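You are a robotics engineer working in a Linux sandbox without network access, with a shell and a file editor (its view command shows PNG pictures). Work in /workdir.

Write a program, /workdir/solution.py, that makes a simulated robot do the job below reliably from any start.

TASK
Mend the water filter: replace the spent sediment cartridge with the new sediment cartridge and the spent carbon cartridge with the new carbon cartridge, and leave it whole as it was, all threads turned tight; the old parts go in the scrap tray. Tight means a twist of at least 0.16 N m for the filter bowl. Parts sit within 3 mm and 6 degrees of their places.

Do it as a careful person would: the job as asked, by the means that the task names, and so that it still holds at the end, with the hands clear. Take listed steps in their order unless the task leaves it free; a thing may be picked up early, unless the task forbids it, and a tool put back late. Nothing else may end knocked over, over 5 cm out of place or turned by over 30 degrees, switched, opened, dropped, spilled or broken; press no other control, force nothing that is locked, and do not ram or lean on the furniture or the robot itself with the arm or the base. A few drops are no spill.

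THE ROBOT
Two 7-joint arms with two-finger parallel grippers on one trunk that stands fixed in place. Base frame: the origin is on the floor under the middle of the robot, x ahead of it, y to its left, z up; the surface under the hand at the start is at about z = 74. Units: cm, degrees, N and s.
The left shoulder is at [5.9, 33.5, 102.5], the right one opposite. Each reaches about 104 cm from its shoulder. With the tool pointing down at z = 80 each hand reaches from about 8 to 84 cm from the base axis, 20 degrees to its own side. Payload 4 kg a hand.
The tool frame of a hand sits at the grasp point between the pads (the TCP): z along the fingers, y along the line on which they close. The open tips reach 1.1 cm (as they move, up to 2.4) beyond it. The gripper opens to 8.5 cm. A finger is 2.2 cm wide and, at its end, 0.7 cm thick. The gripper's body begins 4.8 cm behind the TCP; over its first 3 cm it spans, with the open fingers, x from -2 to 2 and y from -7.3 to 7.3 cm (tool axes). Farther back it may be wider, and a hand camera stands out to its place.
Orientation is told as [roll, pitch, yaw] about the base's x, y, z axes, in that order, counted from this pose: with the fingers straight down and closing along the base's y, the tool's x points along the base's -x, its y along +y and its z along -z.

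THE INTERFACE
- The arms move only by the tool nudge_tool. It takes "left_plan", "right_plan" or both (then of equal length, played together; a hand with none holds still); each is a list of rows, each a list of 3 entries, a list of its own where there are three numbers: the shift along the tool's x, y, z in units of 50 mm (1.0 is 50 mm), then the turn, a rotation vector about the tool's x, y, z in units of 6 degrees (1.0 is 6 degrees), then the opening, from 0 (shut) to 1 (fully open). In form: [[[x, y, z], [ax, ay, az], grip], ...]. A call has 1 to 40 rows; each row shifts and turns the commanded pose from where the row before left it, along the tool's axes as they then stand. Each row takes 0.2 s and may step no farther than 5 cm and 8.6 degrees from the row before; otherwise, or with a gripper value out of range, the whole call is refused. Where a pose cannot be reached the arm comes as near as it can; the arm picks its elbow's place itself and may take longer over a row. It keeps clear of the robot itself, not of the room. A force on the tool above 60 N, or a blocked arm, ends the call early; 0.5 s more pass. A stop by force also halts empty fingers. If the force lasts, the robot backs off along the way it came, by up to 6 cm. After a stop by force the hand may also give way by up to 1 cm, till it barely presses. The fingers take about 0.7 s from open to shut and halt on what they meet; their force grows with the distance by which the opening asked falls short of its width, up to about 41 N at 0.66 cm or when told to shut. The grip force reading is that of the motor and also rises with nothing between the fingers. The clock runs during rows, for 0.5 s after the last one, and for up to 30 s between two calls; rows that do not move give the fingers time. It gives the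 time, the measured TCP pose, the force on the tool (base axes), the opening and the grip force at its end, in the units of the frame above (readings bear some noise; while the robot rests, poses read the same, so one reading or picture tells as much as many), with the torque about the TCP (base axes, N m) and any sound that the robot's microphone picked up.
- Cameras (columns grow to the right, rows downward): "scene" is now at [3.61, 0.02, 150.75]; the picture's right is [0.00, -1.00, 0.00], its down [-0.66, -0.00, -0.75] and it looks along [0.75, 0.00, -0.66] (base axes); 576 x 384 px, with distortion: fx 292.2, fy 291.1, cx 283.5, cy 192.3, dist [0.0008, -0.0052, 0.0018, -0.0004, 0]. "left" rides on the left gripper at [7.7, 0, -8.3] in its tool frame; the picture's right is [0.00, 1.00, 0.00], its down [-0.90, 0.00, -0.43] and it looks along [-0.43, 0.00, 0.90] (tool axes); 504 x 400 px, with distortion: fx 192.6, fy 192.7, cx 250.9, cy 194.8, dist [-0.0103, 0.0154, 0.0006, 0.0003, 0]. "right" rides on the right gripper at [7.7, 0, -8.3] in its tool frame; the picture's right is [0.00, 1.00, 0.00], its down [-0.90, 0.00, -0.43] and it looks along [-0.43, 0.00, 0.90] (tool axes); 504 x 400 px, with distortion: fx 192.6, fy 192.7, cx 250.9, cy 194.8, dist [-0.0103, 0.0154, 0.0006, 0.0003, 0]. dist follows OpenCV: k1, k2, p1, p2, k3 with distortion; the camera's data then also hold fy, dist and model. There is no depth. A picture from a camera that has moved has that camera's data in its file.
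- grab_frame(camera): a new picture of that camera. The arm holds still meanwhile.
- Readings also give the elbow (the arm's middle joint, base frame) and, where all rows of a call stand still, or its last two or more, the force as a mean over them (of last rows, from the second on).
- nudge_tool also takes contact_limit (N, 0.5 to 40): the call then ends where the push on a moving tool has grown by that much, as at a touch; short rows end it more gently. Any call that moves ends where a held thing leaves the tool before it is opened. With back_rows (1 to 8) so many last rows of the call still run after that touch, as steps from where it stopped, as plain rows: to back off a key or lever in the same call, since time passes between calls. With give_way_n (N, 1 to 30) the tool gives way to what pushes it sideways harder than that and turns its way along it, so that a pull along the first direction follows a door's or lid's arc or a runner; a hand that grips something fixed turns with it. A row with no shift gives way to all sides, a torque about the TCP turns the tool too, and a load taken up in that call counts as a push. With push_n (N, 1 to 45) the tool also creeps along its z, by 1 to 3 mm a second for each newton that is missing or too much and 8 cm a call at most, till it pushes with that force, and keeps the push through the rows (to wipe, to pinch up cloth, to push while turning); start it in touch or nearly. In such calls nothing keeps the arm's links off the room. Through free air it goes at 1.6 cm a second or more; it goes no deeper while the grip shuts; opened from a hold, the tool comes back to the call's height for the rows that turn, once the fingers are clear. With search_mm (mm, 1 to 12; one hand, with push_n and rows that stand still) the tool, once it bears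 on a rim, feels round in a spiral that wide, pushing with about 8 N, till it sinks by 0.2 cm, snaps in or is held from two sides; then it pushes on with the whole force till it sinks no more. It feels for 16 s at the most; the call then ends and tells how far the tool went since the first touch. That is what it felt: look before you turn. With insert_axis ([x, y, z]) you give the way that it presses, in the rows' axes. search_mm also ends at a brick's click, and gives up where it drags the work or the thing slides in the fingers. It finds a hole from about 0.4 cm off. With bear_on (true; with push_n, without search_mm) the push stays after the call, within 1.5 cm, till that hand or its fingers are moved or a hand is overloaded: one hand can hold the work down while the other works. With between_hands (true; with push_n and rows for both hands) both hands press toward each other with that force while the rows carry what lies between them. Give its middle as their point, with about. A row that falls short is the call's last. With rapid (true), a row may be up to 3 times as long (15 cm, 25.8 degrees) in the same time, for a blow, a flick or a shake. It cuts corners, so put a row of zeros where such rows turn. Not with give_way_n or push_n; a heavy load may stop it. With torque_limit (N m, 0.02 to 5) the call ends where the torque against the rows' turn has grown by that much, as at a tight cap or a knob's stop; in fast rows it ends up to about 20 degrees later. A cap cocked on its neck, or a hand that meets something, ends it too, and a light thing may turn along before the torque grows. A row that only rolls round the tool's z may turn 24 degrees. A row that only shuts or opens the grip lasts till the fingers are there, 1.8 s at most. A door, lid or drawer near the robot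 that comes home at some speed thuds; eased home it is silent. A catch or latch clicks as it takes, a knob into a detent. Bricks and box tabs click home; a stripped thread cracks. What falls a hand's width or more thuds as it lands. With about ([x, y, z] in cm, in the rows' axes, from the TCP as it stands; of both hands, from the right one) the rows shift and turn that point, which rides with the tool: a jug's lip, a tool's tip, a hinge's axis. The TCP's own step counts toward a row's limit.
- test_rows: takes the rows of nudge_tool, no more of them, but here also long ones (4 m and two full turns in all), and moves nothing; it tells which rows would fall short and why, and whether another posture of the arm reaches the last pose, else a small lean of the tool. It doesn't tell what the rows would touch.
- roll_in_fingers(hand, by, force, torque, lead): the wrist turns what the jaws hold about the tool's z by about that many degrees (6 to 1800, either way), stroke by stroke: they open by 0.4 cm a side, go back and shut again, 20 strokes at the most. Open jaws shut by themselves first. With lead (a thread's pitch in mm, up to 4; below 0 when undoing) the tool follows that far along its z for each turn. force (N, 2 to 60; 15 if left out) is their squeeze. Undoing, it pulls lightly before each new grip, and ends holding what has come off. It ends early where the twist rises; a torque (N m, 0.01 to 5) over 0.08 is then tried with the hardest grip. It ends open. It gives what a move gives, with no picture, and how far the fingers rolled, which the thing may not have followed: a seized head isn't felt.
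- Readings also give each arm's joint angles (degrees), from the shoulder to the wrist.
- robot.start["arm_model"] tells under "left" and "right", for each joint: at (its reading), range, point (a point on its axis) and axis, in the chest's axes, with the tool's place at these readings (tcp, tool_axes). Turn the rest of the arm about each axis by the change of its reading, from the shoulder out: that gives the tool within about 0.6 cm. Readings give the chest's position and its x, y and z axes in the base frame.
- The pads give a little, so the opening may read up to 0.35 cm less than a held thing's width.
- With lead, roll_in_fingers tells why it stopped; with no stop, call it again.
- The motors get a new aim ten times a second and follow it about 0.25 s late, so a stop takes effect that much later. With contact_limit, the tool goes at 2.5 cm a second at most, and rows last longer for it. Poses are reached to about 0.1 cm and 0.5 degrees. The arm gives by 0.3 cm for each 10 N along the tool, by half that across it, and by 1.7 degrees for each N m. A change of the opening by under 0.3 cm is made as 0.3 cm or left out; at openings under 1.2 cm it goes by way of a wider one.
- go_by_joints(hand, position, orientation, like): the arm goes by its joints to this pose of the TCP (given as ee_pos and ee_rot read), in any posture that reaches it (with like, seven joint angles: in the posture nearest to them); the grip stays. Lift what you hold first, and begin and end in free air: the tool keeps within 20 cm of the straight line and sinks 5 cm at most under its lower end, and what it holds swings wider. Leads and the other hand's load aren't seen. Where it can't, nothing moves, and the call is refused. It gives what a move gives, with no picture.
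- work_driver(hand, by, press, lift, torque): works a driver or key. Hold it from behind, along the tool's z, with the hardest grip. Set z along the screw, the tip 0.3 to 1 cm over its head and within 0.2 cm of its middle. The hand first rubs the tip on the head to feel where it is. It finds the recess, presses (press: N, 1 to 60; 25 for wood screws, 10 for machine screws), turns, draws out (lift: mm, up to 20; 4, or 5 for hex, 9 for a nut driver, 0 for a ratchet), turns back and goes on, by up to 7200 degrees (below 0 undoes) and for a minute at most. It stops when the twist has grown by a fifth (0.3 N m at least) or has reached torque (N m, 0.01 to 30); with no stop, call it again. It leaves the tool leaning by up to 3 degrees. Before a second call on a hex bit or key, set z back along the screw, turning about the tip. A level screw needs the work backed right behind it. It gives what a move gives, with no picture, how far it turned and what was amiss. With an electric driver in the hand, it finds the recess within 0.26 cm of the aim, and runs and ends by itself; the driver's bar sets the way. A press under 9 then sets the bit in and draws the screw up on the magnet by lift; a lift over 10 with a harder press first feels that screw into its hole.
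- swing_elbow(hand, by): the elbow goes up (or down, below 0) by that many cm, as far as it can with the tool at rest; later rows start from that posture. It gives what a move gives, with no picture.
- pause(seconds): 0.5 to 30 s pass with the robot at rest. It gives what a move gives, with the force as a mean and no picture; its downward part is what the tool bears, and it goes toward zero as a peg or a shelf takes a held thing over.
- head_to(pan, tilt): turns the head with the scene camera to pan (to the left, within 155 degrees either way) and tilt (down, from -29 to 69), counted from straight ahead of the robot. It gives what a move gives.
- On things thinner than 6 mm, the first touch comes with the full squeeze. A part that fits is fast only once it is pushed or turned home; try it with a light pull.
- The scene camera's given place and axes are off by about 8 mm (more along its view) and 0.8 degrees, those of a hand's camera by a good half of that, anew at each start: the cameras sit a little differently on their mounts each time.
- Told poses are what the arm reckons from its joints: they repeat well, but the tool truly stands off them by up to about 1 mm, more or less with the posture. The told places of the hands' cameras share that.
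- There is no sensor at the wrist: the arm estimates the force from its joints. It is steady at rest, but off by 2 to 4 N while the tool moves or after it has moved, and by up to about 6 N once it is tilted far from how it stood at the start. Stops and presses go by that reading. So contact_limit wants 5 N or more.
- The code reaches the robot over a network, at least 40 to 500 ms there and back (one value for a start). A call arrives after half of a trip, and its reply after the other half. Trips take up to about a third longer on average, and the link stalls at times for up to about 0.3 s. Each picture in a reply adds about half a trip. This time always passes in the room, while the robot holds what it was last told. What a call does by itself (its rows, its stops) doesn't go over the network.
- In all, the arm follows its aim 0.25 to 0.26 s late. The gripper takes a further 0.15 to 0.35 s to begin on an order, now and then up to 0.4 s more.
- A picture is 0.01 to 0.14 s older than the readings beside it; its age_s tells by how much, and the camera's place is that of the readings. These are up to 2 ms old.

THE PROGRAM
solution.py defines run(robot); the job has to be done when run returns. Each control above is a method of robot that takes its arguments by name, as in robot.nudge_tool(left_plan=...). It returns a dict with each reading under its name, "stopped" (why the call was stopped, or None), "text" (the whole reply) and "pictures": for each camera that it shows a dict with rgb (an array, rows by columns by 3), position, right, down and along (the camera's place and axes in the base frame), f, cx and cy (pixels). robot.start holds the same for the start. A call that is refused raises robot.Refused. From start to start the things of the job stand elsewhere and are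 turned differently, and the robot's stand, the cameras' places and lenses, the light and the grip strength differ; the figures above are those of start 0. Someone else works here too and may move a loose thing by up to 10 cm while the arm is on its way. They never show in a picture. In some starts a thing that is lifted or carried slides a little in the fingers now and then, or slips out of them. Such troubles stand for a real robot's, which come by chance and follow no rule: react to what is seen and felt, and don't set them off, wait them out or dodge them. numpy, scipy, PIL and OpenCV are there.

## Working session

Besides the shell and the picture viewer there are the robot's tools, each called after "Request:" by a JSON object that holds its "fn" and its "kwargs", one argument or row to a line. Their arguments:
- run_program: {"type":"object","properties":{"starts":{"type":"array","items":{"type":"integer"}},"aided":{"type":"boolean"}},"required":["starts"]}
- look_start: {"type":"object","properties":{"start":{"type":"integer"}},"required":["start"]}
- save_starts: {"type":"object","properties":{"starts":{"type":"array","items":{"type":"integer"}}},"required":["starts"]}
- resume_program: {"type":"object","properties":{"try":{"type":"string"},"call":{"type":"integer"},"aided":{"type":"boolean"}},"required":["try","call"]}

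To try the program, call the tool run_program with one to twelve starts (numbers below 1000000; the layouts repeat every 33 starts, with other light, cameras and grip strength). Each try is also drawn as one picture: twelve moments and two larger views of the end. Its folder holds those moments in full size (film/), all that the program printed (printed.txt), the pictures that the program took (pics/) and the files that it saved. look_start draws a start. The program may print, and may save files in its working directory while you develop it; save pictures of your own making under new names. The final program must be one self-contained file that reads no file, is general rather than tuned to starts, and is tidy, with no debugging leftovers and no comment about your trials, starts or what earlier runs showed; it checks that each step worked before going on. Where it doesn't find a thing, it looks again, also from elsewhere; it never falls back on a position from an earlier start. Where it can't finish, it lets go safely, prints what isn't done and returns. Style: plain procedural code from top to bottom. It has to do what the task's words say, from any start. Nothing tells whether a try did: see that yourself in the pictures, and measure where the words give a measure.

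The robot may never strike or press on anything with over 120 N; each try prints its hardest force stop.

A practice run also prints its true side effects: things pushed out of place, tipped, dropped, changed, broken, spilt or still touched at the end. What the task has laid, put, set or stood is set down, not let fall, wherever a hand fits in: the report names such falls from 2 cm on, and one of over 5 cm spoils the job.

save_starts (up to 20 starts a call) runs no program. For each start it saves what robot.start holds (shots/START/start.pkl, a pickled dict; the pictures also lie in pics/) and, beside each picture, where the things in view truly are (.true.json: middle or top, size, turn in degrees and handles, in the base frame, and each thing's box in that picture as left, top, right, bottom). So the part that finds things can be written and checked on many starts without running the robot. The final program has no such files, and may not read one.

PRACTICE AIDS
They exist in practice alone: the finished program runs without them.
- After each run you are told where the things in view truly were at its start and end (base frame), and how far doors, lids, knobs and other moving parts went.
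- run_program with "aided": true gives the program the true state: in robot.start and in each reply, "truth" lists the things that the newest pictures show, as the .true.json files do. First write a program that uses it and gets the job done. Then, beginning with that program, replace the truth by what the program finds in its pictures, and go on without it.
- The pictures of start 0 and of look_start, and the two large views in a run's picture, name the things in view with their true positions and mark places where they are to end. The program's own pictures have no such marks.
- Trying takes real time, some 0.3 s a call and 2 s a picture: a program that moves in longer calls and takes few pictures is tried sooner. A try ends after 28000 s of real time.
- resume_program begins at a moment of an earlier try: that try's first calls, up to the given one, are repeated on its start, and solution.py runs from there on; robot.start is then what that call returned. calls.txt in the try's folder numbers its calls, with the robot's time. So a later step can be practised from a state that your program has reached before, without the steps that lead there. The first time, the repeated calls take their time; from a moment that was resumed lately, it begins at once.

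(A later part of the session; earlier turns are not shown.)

View /workdir/m1.png

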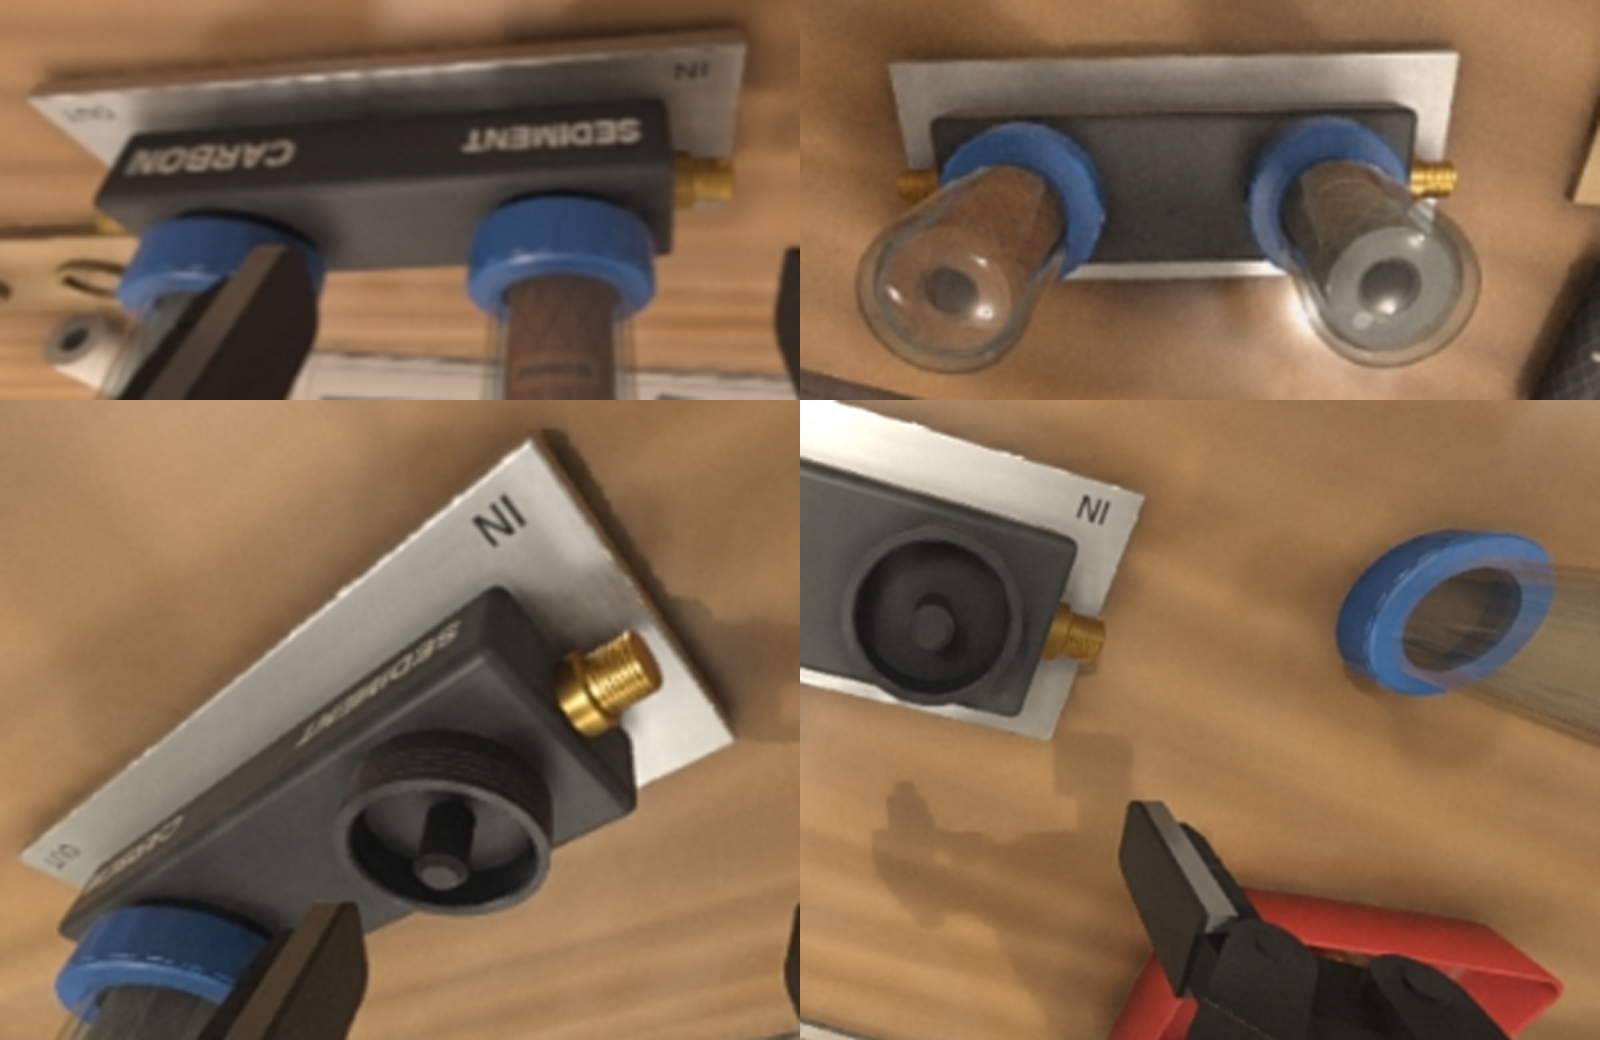

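```bash
cd /workdir/dev && cat > stats.py <<'E'
import pickle,glob,numpy as np,cv2,json
from collections import defaultdict
def proj(p,P):
    c=(P-p['position'])@np.array([p['right'],p['down'],p['along']]).T
    x=c[:,:2]/np.maximum(c[:,2:],1e-3); r=(x**2).sum(1,keepdims=True); k=p['dist']
    x=x*(1+k[0]*r+k[1]*r*r)
    return x*[p['f'],p['fy']]+[p['cx'],p['cy']],c[:,2]
def samp(p,P):
    uv,z=proj(p,np.array(P,float)); im=p['rgb']; H,W=im.shape[:2]
    ok=(z>1)&(uv[:,0]>2)&(uv[:,0]<W-3)&(uv[:,1]>2)&(uv[:,1]<(215 if W==504 else H-3))
    if ok.sum()<len(P)*0.6 and len(P)<50 or not ok.any(): return None
    uv=np.round(uv[ok]).astype(int); c=np.log(im[uv[:,1],uv[:,0]].astype(float)+4)
    return np.median(np.c_[c[:,0]-c[:,1],c[:,2]-c[:,1],c[:,1]],0)
res=defaultdict(list); woods=defaultdict(list)
g=np.stack(np.meshgrid(np.arange(48,80,1.),np.arange(-45,42,1.),[74.]),-1).reshape(-1,3)
items=[]
for f in sorted(glob.glob('../runs/012*/*.pkl')):
    d=pickle.load(open(f,'rb')); n=f.split('/')[-1]
    items.append((f.split('/')[2][9:]+('S' if n=='s0.pkl' else 'L' if n[0]=='l' or n=='s1.pkl' else 'R'),d['pic'],d['truth']))
for key,p,truth in items:
    w=samp(p,g)
    if w is None: continue
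    woods[key].append(w)
    if key[-1]=='S': continue
    for t in truth:
        if 'centre' not in t: continue
        c=np.array(t['centre']); a=np.radians(t['yaw']); u=np.array([np.cos(a),np.sin(a),0]); v=np.array([-u[1],u[0],0]); z=np.array([0,0,1.])
        P={}
        if 'cartridge' in t['name'] and 'board' not in t['name'] and t['tilt'] in (0,90): P[t['name']]=[c+s*(v if t['tilt'] else z) for s in (-2,-1,0.7,1.5,2.5)]
        if t['name']=='filter manifold':
            P['body']=[c+z*1.3+u*i+v*j for i in (-1,0,1) for j in (-1,1)]
            P['plate']=[c-z*2.6+u*i+v*4*np.sign((p['position']-c)@v) for i in (-8,-4,0,4,8)]
        if t['name']=='filter bowl':
            e=p['position']-c; b=np.arctan2(e[1],e[0]); P['collar']=[c-z*3.3+2.6*np.array([np.cos(b+k),np.sin(b+k),0]) for k in (-.6,-.3,0,.3,.6)]
        if t['name']=='scrap tray': P['tray']=[c+u*i+v*j for i in (-2,2) for j in (-2,2)]
        if t['name']=='cartridge board': P['board']=[c+u*i+v*j for i in (-6.5,0,6.5) for j in (-2.8,2.8)]
        for k in P:
            s=samp(p,P[k])
            if s is not None: res[k].append(s-w)
np.set_printoptions(precision=2,suppress=True,linewidth=160)
for k,v in res.items(): print(k.ljust(26),len(v),*[np.percentile(np.array(v)[:,i],[3,25,50,75,97]) for i in range(3)])
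for k,v in list(woods.items())[:14]: print(k,len(v),np.mean(v,0),np.std(v,0))
E
python3 stats.py
```

```text
body                       57 [-0.23 -0.21 -0.19 -0.17 -0.03] [0.04 0.19 0.25 0.27 0.3 ] [-0.73 -0.61 -0.46 -0.38 -0.09]
plate                      69 [-0.26 -0.21 -0.2  -0.16 -0.11] [0.06 0.19 0.23 0.26 0.29] [-0.43 -0.02  0.12  0.26  0.66]
new sediment cartridge     41 [-0.28 -0.22 -0.19 -0.17 -0.09] [0.1  0.16 0.22 0.24 0.34] [-0.12  0.29  0.46  0.5   0.58]
collar                     120 [-0.66 -0.59 -0.55 -0.51 -0.21] [0.24 0.57 0.62 0.66 0.69] [-0.88 -0.46 -0.3  -0.2  -0.11]
spent carbon cartridge     42 [-0.24 -0.2  -0.18 -0.16 -0.13] [0.11 0.15 0.18 0.21 0.24] [-0.56 -0.38 -0.3  -0.07  0.12]
spent sediment cartridge   39 [-0.17 -0.03  0.    0.06  0.09] [-0.07  0.    0.06  0.11  0.2 ] [-0.58 -0.44 -0.35 -0.27  0.11]
tray                       15 [0.61 0.68 0.7  0.72 0.76] [0.02 0.06 0.1  0.12 0.15] [-0.66 -0.56 -0.52 -0.5  -0.35]
board                      41 [-0.1  -0.07 -0.06 -0.05 -0.04] [-0.03 -0.    0.01  0.02  0.05] [-0.01  0.16  0.21  0.26  0.33]
new carbon cartridge       30 [-0.2  -0.19 -0.18 -0.17 -0.13] [0.22 0.25 0.26 0.28 0.31] [-1.07 -0.77 -0.66 -0.54 -0.45]
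10L 5 [ 0.26 -0.29  4.92] [0.03 0.04 0.11]
10R 8 [ 0.25 -0.31  4.95] [0.02 0.03 0.11]
10S 1 [ 0.23 -0.27  4.82] [0. 0. 0.]
15L 5 [ 0.27 -0.28  5.03] [0.03 0.06 0.06]
15R 8 [ 0.26 -0.32  4.98] [0.03 0.05 0.07]
15S 1 [ 0.28 -0.3   4.89] [0. 0. 0.]
16L 5 [ 0.22 -0.27  5.  ] [0.02 0.05 0.1 ]
16R 8 [ 0.23 -0.33  4.96] [0.01 0.03 0.11]
16S 1 [ 0.3  -0.36  4.92] [0. 0. 0.]
18L 5 [ 0.32 -0.28  4.85] [0.03 0.05 0.11]
18R 8 [ 0.33 -0.38  4.82] [0.01 0.03 0.07]
18S 1 [ 0.23 -0.29  4.82] [0. 0. 0.]
28L 5 [ 0.26 -0.28  4.78] [0.03 0.06 0.11]
28R 8 [ 0.25 -0.3   4.91] [0.02 0.04 0.08]
```

```bash
cd /workdir/dev
cat > p_0head.py <<'E'
"""Replace both cartridges of a two-stage water filter.

For each socket: unscrew the bowl and stand it on the table, lay the spent cartridge in the scrap
tray, seat the new one, and screw the bowl on again until it is felt to be tight.
Things are found by colour and measured by fitting the outlines of simple solids to the pictures.
Units: cm, degrees, N. A thing's own z is its long axis, or points up.
"""
import cv2
import numpy as np
from scipy.spatial.transform import Rotation

TABLE = 74.0
SEAT = 78.4                    # height of a cartridge's foot in its socket
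BOWL_HOME = 78.6               # height of a tight bowl's rim
PITCH = 0.3
FULL_OPENING = 8.5
UP = np.array([0.0, 0.0, 1.0])
DOWN = np.diag([-1.0, 1.0, -1.0])
HANDS = ('left', 'right')

# Solids: (shape, centre, half sizes, colour). Those without a colour count only as obstacles.
MANIFOLD = [('box', (0, 0, 0.5), (11.5, 4.8, 0), 'steel'),
            ('box', (0, 0, 2.45), (8.9, 2.9, 1.95), 'dark'),
            ('box', (0, 0, 2.6), (11.2, 0.9, 0.9), None),
            ('tube', (-5.5, 0, 5.3), (2.2, 2.2, 0.9), None),
            ('tube', (5.5, 0, 5.3), (2.2, 2.2, 0.9), None)]
BOWL = [('tube', (0, 0, 0.9), (2.85, 2.85, 0.9), 'blue'),
        ('tube', (0, 0, 5.8), (2.15, 2.15, 3.95), None)]
TRAY = [('box', (0, 0, 1.75), (8.5, 7.0, 1.75), 'red')]
LEAFLET = [('box', (0, 0, 0), (21.0, 14.5, 0), 'paper')]

things = {}                    # name -> dict(centre, axes, solids, holder)
mounts = {camera: np.zeros(6) for camera in HANDS + ('scene',)}      # corrections to the cameras' places
wood_tint = {}
arms = {}
state = {}


# ---------------------------------------------------------------- geometry

def unit(v):
    return v / np.linalg.norm(v, axis=-1, keepdims=True)


def turn_about(axis, degrees):
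    return Rotation.from_rotvec(np.asarray(axis, float) * np.radians(degrees)).as_matrix()


def level(heading):
    """The horizontal unit vector with this heading."""
    return np.array([np.cos(np.radians(heading)), np.sin(np.radians(heading)), 0.0])


def heading_of(v):
    return np.degrees(np.arctan2(v[1], v[0]))


def axes_around(z):
    """Any right-handed axes with this z."""
    x = unit(np.cross(UP if abs(z[2]) < 0.9 else [0, 1, 0], z))
    return np.column_stack([x, np.cross(z, x), z])


def ramp(x, low, high):
    return np.clip((x - low) / (high - low), 0, 1)


def cartridge(colour):
    return [('tube', (0, 0, 0), (1.5, 1.5, 4.5), colour)]


def new_thing(solids, centre, axes):
    return dict(solids=solids, centre=np.array(centre, float), axes=np.array(axes, float), holder=None)


def distance_to_solid(thing, solid, points):
    shape, centre, half, _ = solid
    local = (points - thing['centre']) @ thing['axes'] - centre
    if shape == 'box':
        gap = np.abs(local) - half
    else:
        gap = np.stack([np.hypot(local[..., 0], local[..., 1]) - half[0], np.abs(local[..., 2]) - half[2]], -1)
    return np.linalg.norm(np.maximum(gap, 0), axis=-1) + np.minimum(gap.max(-1), 0)


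def gripper_balls(opening):
    """Rows of x, y, z, radius in the tool frame that fill out the fingers, hand, camera and wrist."""
    tip, pad = tip_reach(opening), opening / 2
    balls = []
    for side in (-1, 1):
        balls += [(x, side * (pad + 0.35), tip - 0.3, 0.35) for x in (-0.8, 0, 0.8)]
        balls += [(x, side * (pad + r), tip - back, r) for x in (-0.6, 0.6) for back, r in ((1.1, 0.5), (2.0, 0.6), (3.0, 0.7))]
        balls += [(x, side * (pad + out), tip - back, r) for x in (-0.7, 0.7) for out, back, r in ((1.4, 4.3, 1.2), (2.2, 5.8, 1.3))]
        balls += [(x, side * (pad / 2 + 1.2), -4.9, 1.0) for x in (-1.0, 1.0)]
        balls += [(0, side * (pad / 2 + 3.4), -7.0, 2.0), (0, side * 1.6, -7.2, 2.4)]
    balls += [(0, 0, z, 4.0) for z in (-10, -13)] + [(0, 0, z, 4.8) for z in (-17, -22, -27, -32)]
    balls += [(7.7, 0, -9.3, 2.4), (5.0, 0, -11.5, 2.0)] + [(5.8, y, -16.5, 2.6) for y in (-2.6, 0, 2.6)]
    return np.array(balls)


def tip_reach(opening):
    """How far the finger tips stand beyond the TCP."""
    return 2.4 - 1.3 * (max(opening - 0.8, 0) / 7.7) ** 2

E
cat > p_1see.py <<'E'

# ---------------------------------------------------------------- pictures

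def project(view, points, mount=None):
    """Pixels of base-frame points; those behind the camera come out far off the picture."""
    mount = mounts[view['camera']] if mount is None else mount
    seen = (points - view['eye']) @ (Rotation.from_rotvec(mount[:3]).as_matrix() @ view['axes']).T + mount[3:]
    x, y = np.moveaxis(np.clip(seen[..., :2] / np.maximum(seen[..., 2:], 1e-3), -3, 3), -1, 0)
    k1, k2, p1, p2, k3 = view['dist']
    r2 = np.minimum(x * x + y * y, 3.5)
    radial = 1 + r2 * (k1 + r2 * (k2 + r2 * k3))
    return np.stack([x * radial + 2 * p1 * x * y + p2 * (r2 + 2 * x * x),
                     y * radial + p1 * (r2 + 2 * y * y) + 2 * p2 * x * y], -1) * view['focal'] + view['middle']


def sample(image, pixels, outside=0.0):
    """Interpolated values of an image at an array of pixels."""
    flat = pixels.reshape(-1, 2).astype(np.float32)
    grid = np.resize(flat, (len(flat) // 1024 + 1, 1024, 2))
    values = cv2.remap(image, grid, None, cv2.INTER_LINEAR, borderMode=cv2.BORDER_CONSTANT, borderValue=(outside,) * 3)
    return values.reshape(-1, *image.shape[2:])[:len(flat)].reshape(pixels.shape[:-1] + image.shape[2:])


def open_part(view, balls):
    """A mask of the pixels that these balls (base frame) leave free."""
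    height, width = view['rgb'].shape[:2]
    pixels = np.stack(np.meshgrid(np.arange(2, width, 4), np.arange(2, height, 4)), -1)
    rays = unit(np.dstack([(pixels - view['middle']) / view['focal'], np.ones(pixels.shape[:2])])) @ view['axes']
    towards = balls[:, :3] - view['eye']
    span = np.linalg.norm(towards, axis=1)
    far = span > balls[:, 3] + 1
    covered = rays @ unit(towards[far]).T > np.sqrt(1 - ((balls[far, 3] + 0.3) / span[far]) ** 2)
    mask = cv2.resize((~covered.any(-1)).astype(np.float32), (width, height))
    return cv2.erode(mask, np.ones((5, 5), np.uint8), borderValue=0)


def develop(picture, camera, balls):
    """A picture with its camera's data and a map of likeness for each colour, judged against the table's wood."""
    axes = Rotation.from_matrix(np.array([picture['right'], picture['down'], picture['along']], float)).as_matrix()
    rgb = cv2.GaussianBlur(picture['rgb'].astype(np.float32), (0, 0), 0.7)
    view = dict(camera=camera, rgb=rgb, axes=axes, eye=np.array(picture['position'], float),
                focal=np.array([picture['f'], picture.get('fy', picture['f'])]),
                middle=np.array([picture['cx'], picture['cy']]), dist=picture.get('dist', np.zeros(5)))
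    view['free'] = open_part(view, balls)
    log = np.log(rgb + 4)
    red, cool, light = log[..., 0] - log[..., 1], log[..., 2] - log[..., 0], log[..., 1]
    table = project(view, np.stack(np.meshgrid(np.arange(46, 80, 0.7), np.arange(-45, 45, 0.7), TABLE), -1).reshape(-1, 3))
    table = table[sample(view['free'], table) > 0.9]
    if len(table) < 300:
        table = np.argwhere(view['free'] > 0.9)[::50, ::-1]
    tones = sample(np.dstack([red, cool, light]), table)
    if camera not in wood_tint:
        warm = tones[(tones[:, 1] < np.percentile(tones[:, 1], 70)) & (tones[:, 0] < np.median(tones[:, 0]) + 0.2)]
        wood_tint[camera] = np.median(warm[:, :2], axis=0)
    wooden = np.abs(tones[:, :2] - wood_tint[camera]).sum(1) < 0.2
    red, cool = red - wood_tint[camera][0], cool - wood_tint[camera][1]
    light = light - np.median(tones[wooden if wooden.sum() > 50 else slice(None), 2])
    neutral = ramp(cool, 0.15, 0.3) * ramp(cool, 0.95, 0.75)
    view['cool'] = cool
    view['maps'] = dict(wood=ramp(np.abs(cool), 0.3, 0.17) * ramp(light, -0.7, -0.4),
                        steel=neutral * ramp(light, -0.55, -0.25), paper=neutral * ramp(light, -0.3, 0.0),
                        white=neutral * ramp(light, -0.35, 0.05), dark=neutral * ramp(light, 0.0, -0.3),
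                        black=neutral * ramp(light, -0.2, -0.45), grey=neutral * ramp(light, 0.25, 0.0) * ramp(light, -1.3, -0.9),
                        brown=ramp(cool, 0.05, -0.1) * ramp(light, 0.0, -0.25) * ramp(red, 0.55, 0.4),
                        blue=ramp(cool, 0.7, 0.95), red=ramp(red, 0.35, 0.55))
    return view


def outline(solid, eye):
    """Points and tangents along a solid's silhouette, with the eye given in the thing's own frame."""
    shape, centre, half, _ = solid
    half, eye = np.array(half, float), eye - centre
    points, tangents = [], []
    if shape == 'box':
        for along in range(3):
            a, b = (along + 1) % 3, (along + 2) % 3
            steps = np.linspace(-1, 1, min(int(half[along] * 2.4), 28) + 2)[1:-1] * max(half[along] - 0.3, 0)
            for sa, sb in ((1, 1), (1, -1), (-1, 1), (-1, -1)):
                if (sa * eye[a] > half[a]) != (sb * eye[b] > half[b]):
                    edge = np.zeros((len(steps), 3))
                    edge[:, along], edge[:, a], edge[:, b] = steps, sa * half[a], sb * half[b]
                    points += list(edge)
                    tangents += [np.eye(3)[along]] * len(steps)
    else:
        radius, length = half[0], half[2]
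        facing = np.arctan2(eye[1], eye[0])
        spread = np.arccos(min(1, radius / (np.hypot(eye[0], eye[1]) + 1e-9)))
        for end in (-1, 1):
            for angle in np.linspace(-np.pi, np.pi, int(radius * 16), endpoint=False):
                if (abs(angle) < spread) != (end * eye[2] > length):
                    c, s = np.cos(facing + angle), np.sin(facing + angle)
                    points.append((radius * c, radius * s, end * length))
                    tangents.append((-s, c, 0))
            for z in np.linspace(-1, 1, int(length * 4) + 2)[1:-1] * length if spread > 0.5 else []:
                points.append((radius * np.cos(facing + end * spread), radius * np.sin(facing + end * spread), z))
                tangents.append(UP)
    return np.array(points) + centre, np.array(tangents, float)


def in_sight(view, points, blockers):
    """Which points are in the picture with neither the robot nor one of the (thing, solid) pairs before them."""
    path = points[:, None] + unit(view['eye'] - points)[:, None] * np.arange(0.4, 14, 0.5)[:, None]
    clear = sample(view['free'], project(view, points)) > 0.9
    for thing, solid in blockers:
        clear &= distance_to_solid(thing, solid, path).min(1) > 0.1
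    return clear


def match_edges(view, thing, others, reach):
    """Outline points of a thing (own frame), their normals in the picture, the edges found near them, and weights."""
    found = []
    offsets = np.arange(-reach - 3, reach + 3.01, 0.5)
    for solid in thing['solids']:
        if solid[3] is None:
            continue
        local, tangents = outline(solid, (view['eye'] - thing['centre']) @ thing['axes'])
        points = local @ thing['axes'].T + thing['centre']
        blockers = [(t, s) for t in [thing] + others for s in t['solids'] if not (t is thing and s is solid) and s[3] != 'red']
        clear = in_sight(view, points, blockers)
        if not clear.any():
            continue
        local, tangents, points = local[clear], tangents[clear], points[clear]
        pixels = project(view, points)
        along = unit(project(view, points + 0.01 * tangents @ thing['axes'].T) - pixels + 1e-9)
        normals = along[:, ::-1] * [1, -1]
        inside = project(view, thing['axes'] @ solid[1] + thing['centre'])
        normals *= np.where(((pixels - inside) * normals).sum(1) < 0, -1, 1)[:, None]
        lines = pixels[:, None] + normals[:, None] * offsets[:, None]
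        colours = sum(sample(view['rgb'], lines + k * along[:, None]) for k in (-1, 0, 1)) / 3
        like = sample(view['maps'][solid[3]], lines)
        slope = np.linalg.norm(colours[:, 2:] - colours[:, :-2], axis=-1)
        before, middle, after = slope[:, 4:-6], slope[:, 5:-5], slope[:, 6:-4]
        inner, outer = (like[:, :-12] + like[:, 2:-10]) / 2, (like[:, 12:] + like[:, 10:-2]) / 2
        merit = ramp(middle, 2, 14) * (0.1 + 0.9 * inner) * (1 - 0.6 * outer) * (middle >= before) * (middle > after)
        merit *= sample(view['free'], lines[:, 6:-6]) > 0.9
        best = (merit * np.exp(-0.5 * (offsets[6:-6] / reach) ** 2) * middle ** 0.3).argmax(1)
        rows = np.arange(len(best))
        a, b, c = before[rows, best], middle[rows, best], after[rows, best]
        shift = offsets[6:-6][best] + np.clip(0.25 * (a - c) / np.minimum(a - 2 * b + c, -1e-6), -0.25, 0.25)
        found.append((local, normals, pixels + normals * shift[:, None], merit[rows, best]))
    return [np.concatenate(column) for column in zip(*found)] if found else None


def shifted(thing, step):
    """The thing moved by step: a rotation vector about its centre, then a shift."""
    return dict(thing, centre=thing['centre'] + step[3:], axes=Rotation.from_rotvec(step[:3]).as_matrix() @ thing['axes'])


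def fit(views, thing, freedom, others=(), reaches=(10, 6, 4, 2.5, 2.5), calibrate=None):
    """Move a thing until its outline lies on the edges in the views.

    freedom has a row for each way in which it may move, of the size that is to be expected.
    With calibrate, that camera's mount is fitted too. Returns the thing, the share of its visible
    outline that lies on fitting edges, and the number of outline points in sight.
    """
    count = len(freedom)
    mount_size = np.repeat([0.006, 0.3], 3)
    x = np.r_[np.zeros(count), mounts[calibrate] / mount_size] if calibrate else np.zeros(count)
    matches = []

    def errors(x):
        moved = shifted(thing, x[:count] @ freedom)
        return np.concatenate([((project(view, local @ moved['axes'].T + moved['centre'],
                                         x[count:] * mount_size if view['camera'] == calibrate else None) - edges) * normals).sum(1)
                               for view, (local, normals, edges, _) in matches])

    for reach in reaches:
        matches = [(view, match_edges(view, shifted(thing, x[:count] @ freedom), list(others), reach)) for view in views]
        matches = [m for m in matches if m[1]]
        if not matches:
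            return thing, 0.0, 0
        merit = np.concatenate([m[1][3] for m in matches])
        slopes = np.column_stack([errors(x + 1e-4 * e) for e in np.eye(len(x))])
        slopes = (slopes - errors(x)[:, None]) / 1e-4
        for width in (0.8, 0.5, 0.3, 0.25):
            error = errors(x)
            weight = merit / (1 + (error / (width * reach)) ** 2) ** 2
            x = x - np.linalg.solve(slopes.T @ (slopes * weight[:, None]) + np.eye(len(x)), slopes.T @ (weight * error) + x)
        if calibrate:
            mounts[calibrate] = x[count:] * mount_size
    return shifted(thing, x[:count] @ freedom), np.mean((np.abs(errors(x)) < 1.3) & (merit > 0.15)), len(merit)

E
cat > tv.py <<'E'
exec(open('/workdir/dev/p_0head.py').read()); exec(open('/workdir/dev/p_1see.py').read())
import pickle,glob,time,re
np.set_printoptions(precision=2,suppress=True,linewidth=170)
def load(f,opening=8.5):
    d=pickle.load(open(f,'rb')); p=d['pic']; n=f.split('/')[-1]
    cam='scene' if p['rgb'].shape[1]==576 else d.get('cam') or ('left' if n[0]=='l' or n=='s1.pkl' else 'right')
    if cam=='scene': balls=np.array([[0,0,-100,1.]])
    else:
        A=np.array([p['right'],p['down'],p['along']]); C=np.array([[0,1,0],[-.9027,0,-.4303],[-.4303,0,.9027]])
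        R=A.T@C; t=p['position']-R@[7.7,0,-8.3]; b=gripper_balls(opening); balls=np.c_[b[:,:3]@R.T+t,b[:,3]]
    v=develop(p,cam,balls); v['truth']=d['truth']; v['name']=f
    return v
def draw(v,ths,sc=2):
    im=cv2.resize((v['rgb']*(0.6+0.4*v['free'][...,None]))[...,::-1].astype(np.uint8),None,fx=sc,fy=sc,interpolation=cv2.INTER_CUBIC)
    for th in ths:
        m=match_edges(v,th,[o for o in ths if o is not th],2.5)
        if not m: continue
        px=project(v,m[0]@th['axes'].T+th['centre'])
        for a,e,w in zip(px,m[2],m[3]):
            ok=np.linalg.norm(a-e)<1.3 and w>0.15
            cv2.circle(im,tuple(np.round((a+.5)*sc-.5).astype(int)),1,(0,255,0) if ok else (0,0,255),-1)
    return im
FLAT=np.array([[0,0,0.3,0,0,0],[0,0,0,3,0,0],[0,0,0,0,3,0]],float)
def lift(solids,dx,dz): return [(s,tuple(np.array(c)+[dx,0,dz]),h,k) for s,c,h,k in solids]
def true(v,name): 
    l=[t for t in v['truth'] if t['name']==name]; return l[0] if l else None
def true_manifold(v):
    t=true(v,'filter manifold'); return new_thing(MANIFOLD+lift(BOWL,-5.5,4.6)+lift(BOWL,5.5,4.6),[*t['centre'][:2],74],turn_about(UP,t['yaw']))
E
cat > t1.py <<'E'
exec(open('tv.py').read())
ims=[]
for d in sorted(glob.glob('../runs/012*')):
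    wood_tint.clear()
    for c in mounts: mounts[c]=np.zeros(6)
    for h,s in (('left','s1'),('right','s2')):
        load(f'{d}/{s}.pkl'); t=time.time()
        vs=[load(f'{d}/{h[0]}{i}.pkl') for i in range(3)]; t1=time.time()
        T=true_manifold(vs[0])
        th,q,n=fit(vs,shifted(T,np.array([0,0,.03,.5,.5,0])),FLAT,calibrate=h,reaches=(12,8,6,4,2.5,2.5))
        print(d[-8:],h,th['centre']-T['centre'],round(heading_of(th['axes'][:,0])-heading_of(T['axes'][:,0]),2),round(q,2),n,np.degrees(mounts[h][:3]),mounts[h][3:],round(t1-t,2),round(time.time()-t1,2))
        if d.endswith(('t5','28')) and h=='left': ims+= [draw(v,[th],2)[:600,100:900] for v in vs[:2]]
cv2.imwrite('../m1.png',np.vstack([np.hstack(ims[:2]),np.hstack(ims[2:])]))
E
python3 t1.py
```

```text
_start10 left [0.17 0.01 0.  ] 0.07 0.91 459 [-0.41 -0.57 -0.25] [-0.09 -0.29 -0.34] 0.03 0.15
_start10 right [-0.19 -0.12  0.  ] 0.16 0.87 474 [-0.45 -0.04 -0.06] [ 0.27  0.1  -0.88] 0.03 0.14
_start15 left [-0.03  0.04  0.  ] 0.23 0.84 482 [-0.28  0.35  0.13] [ 0.2  -0.13 -0.46] 0.02 0.14
_start15 right [ 0.05 -0.02  0.  ] -0.14 0.84 449 [-0.14  0.15  0.02] [ 0.23 -0.33 -0.44] 0.02 0.14
_start16 left [-0.01 -0.03  0.  ] 0.14 0.89 462 [-0.19 -0.21 -0.04] [-0.36 -0.17  0.88] 0.02 0.14
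_start16 right [ 0.06 -0.08  0.  ] -0.09 0.87 454 [0.32 0.03 0.08] [-0.31  0.13 -0.38] 0.02 0.14
_start18 left [-0.05 -0.1   0.  ] -0.2 0.86 458 [-0.02 -0.2  -0.16] [ 0.33  0.44 -0.29] 0.02 0.14
_start18 right [-0.   -0.14  0.  ] -0.79 0.85 486 [-0.32 -0.31 -0.13] [-0.09 -0.36  0.36] 0.02 0.15
_start28 left [0.03 0.06 0.  ] -0.91 0.83 483 [-0.32  0.15  0.05] [ 0.11 -0.03 -0.19] 0.02 0.15
_start28 right [-0.06  0.02  0.  ] -0.24 0.88 442 [-0.77 -0.01 -0.02] [0.08 0.42 0.74] 0.02 0.14
_start29 left [-0.06  0.03  0.  ] 0.82 0.85 484 [-0.12 -0.08  0.01] [-0.2  -0.3  -0.14] 0.02 0.15
_start29 right [0.07 0.05 0.  ] 0.16 0.87 459 [ 0.09 -0.04 -0.03] [ 0.11 -0.54 -0.49] 0.02 0.14
_start31 left [0.02 0.   0.  ] 0.33 0.88 447 [-0.21  0.03  0.  ] [ 0.02 -0.37 -0.38] 0.02 0.14
_start31 right [0.08 0.08 0.  ] 0.41 0.87 456 [-0.34  0.2   0.08] [ 0.08 -0.28 -0.12] 0.02 0.14
2_start5 left [-0.01 -0.04  0.  ] -0.08 0.88 474 [-0.32  0.06  0.02] [ 0.04 -0.   -0.03] 0.02 0.14
2_start5 right [-0.03 -0.22  0.  ] 0.07 0.86 452 [-0.64 -0.19 -0.06] [-0.17  0.02  0.11] 0.02 0.14
```

View /workdir/m1.png

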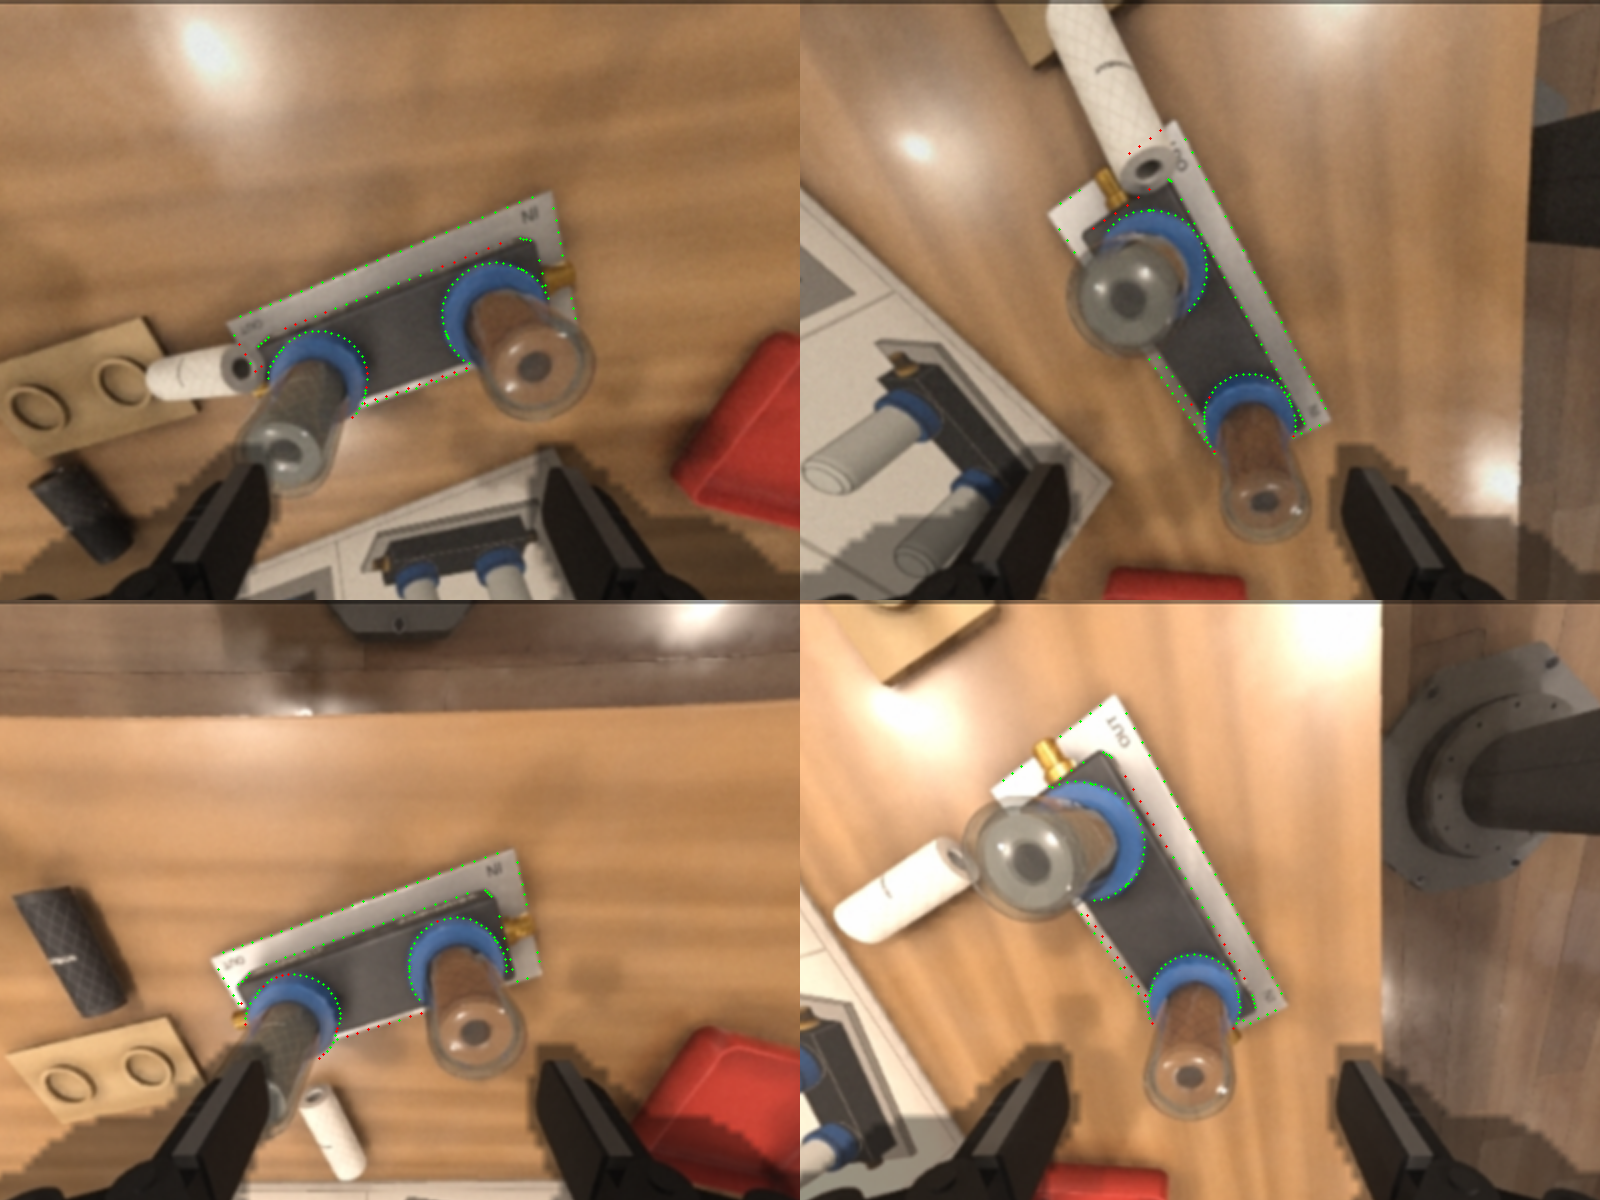

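```bash
cd /workdir; ls; ls dev
```

```text
dev
m1.png
pics
runs
shots
show_truth.py
solution.py
start0
z.png
e1.py
e2.py
e3.py
e4.py
e5.py
e6.py
e7.py
e8.py
e9.py
exlib.py
exlib2.py
kin.py
mont.py
p_0head.py
p_1see.py
pr.sh
stats.py
t.py
t1.py
tv.py
```

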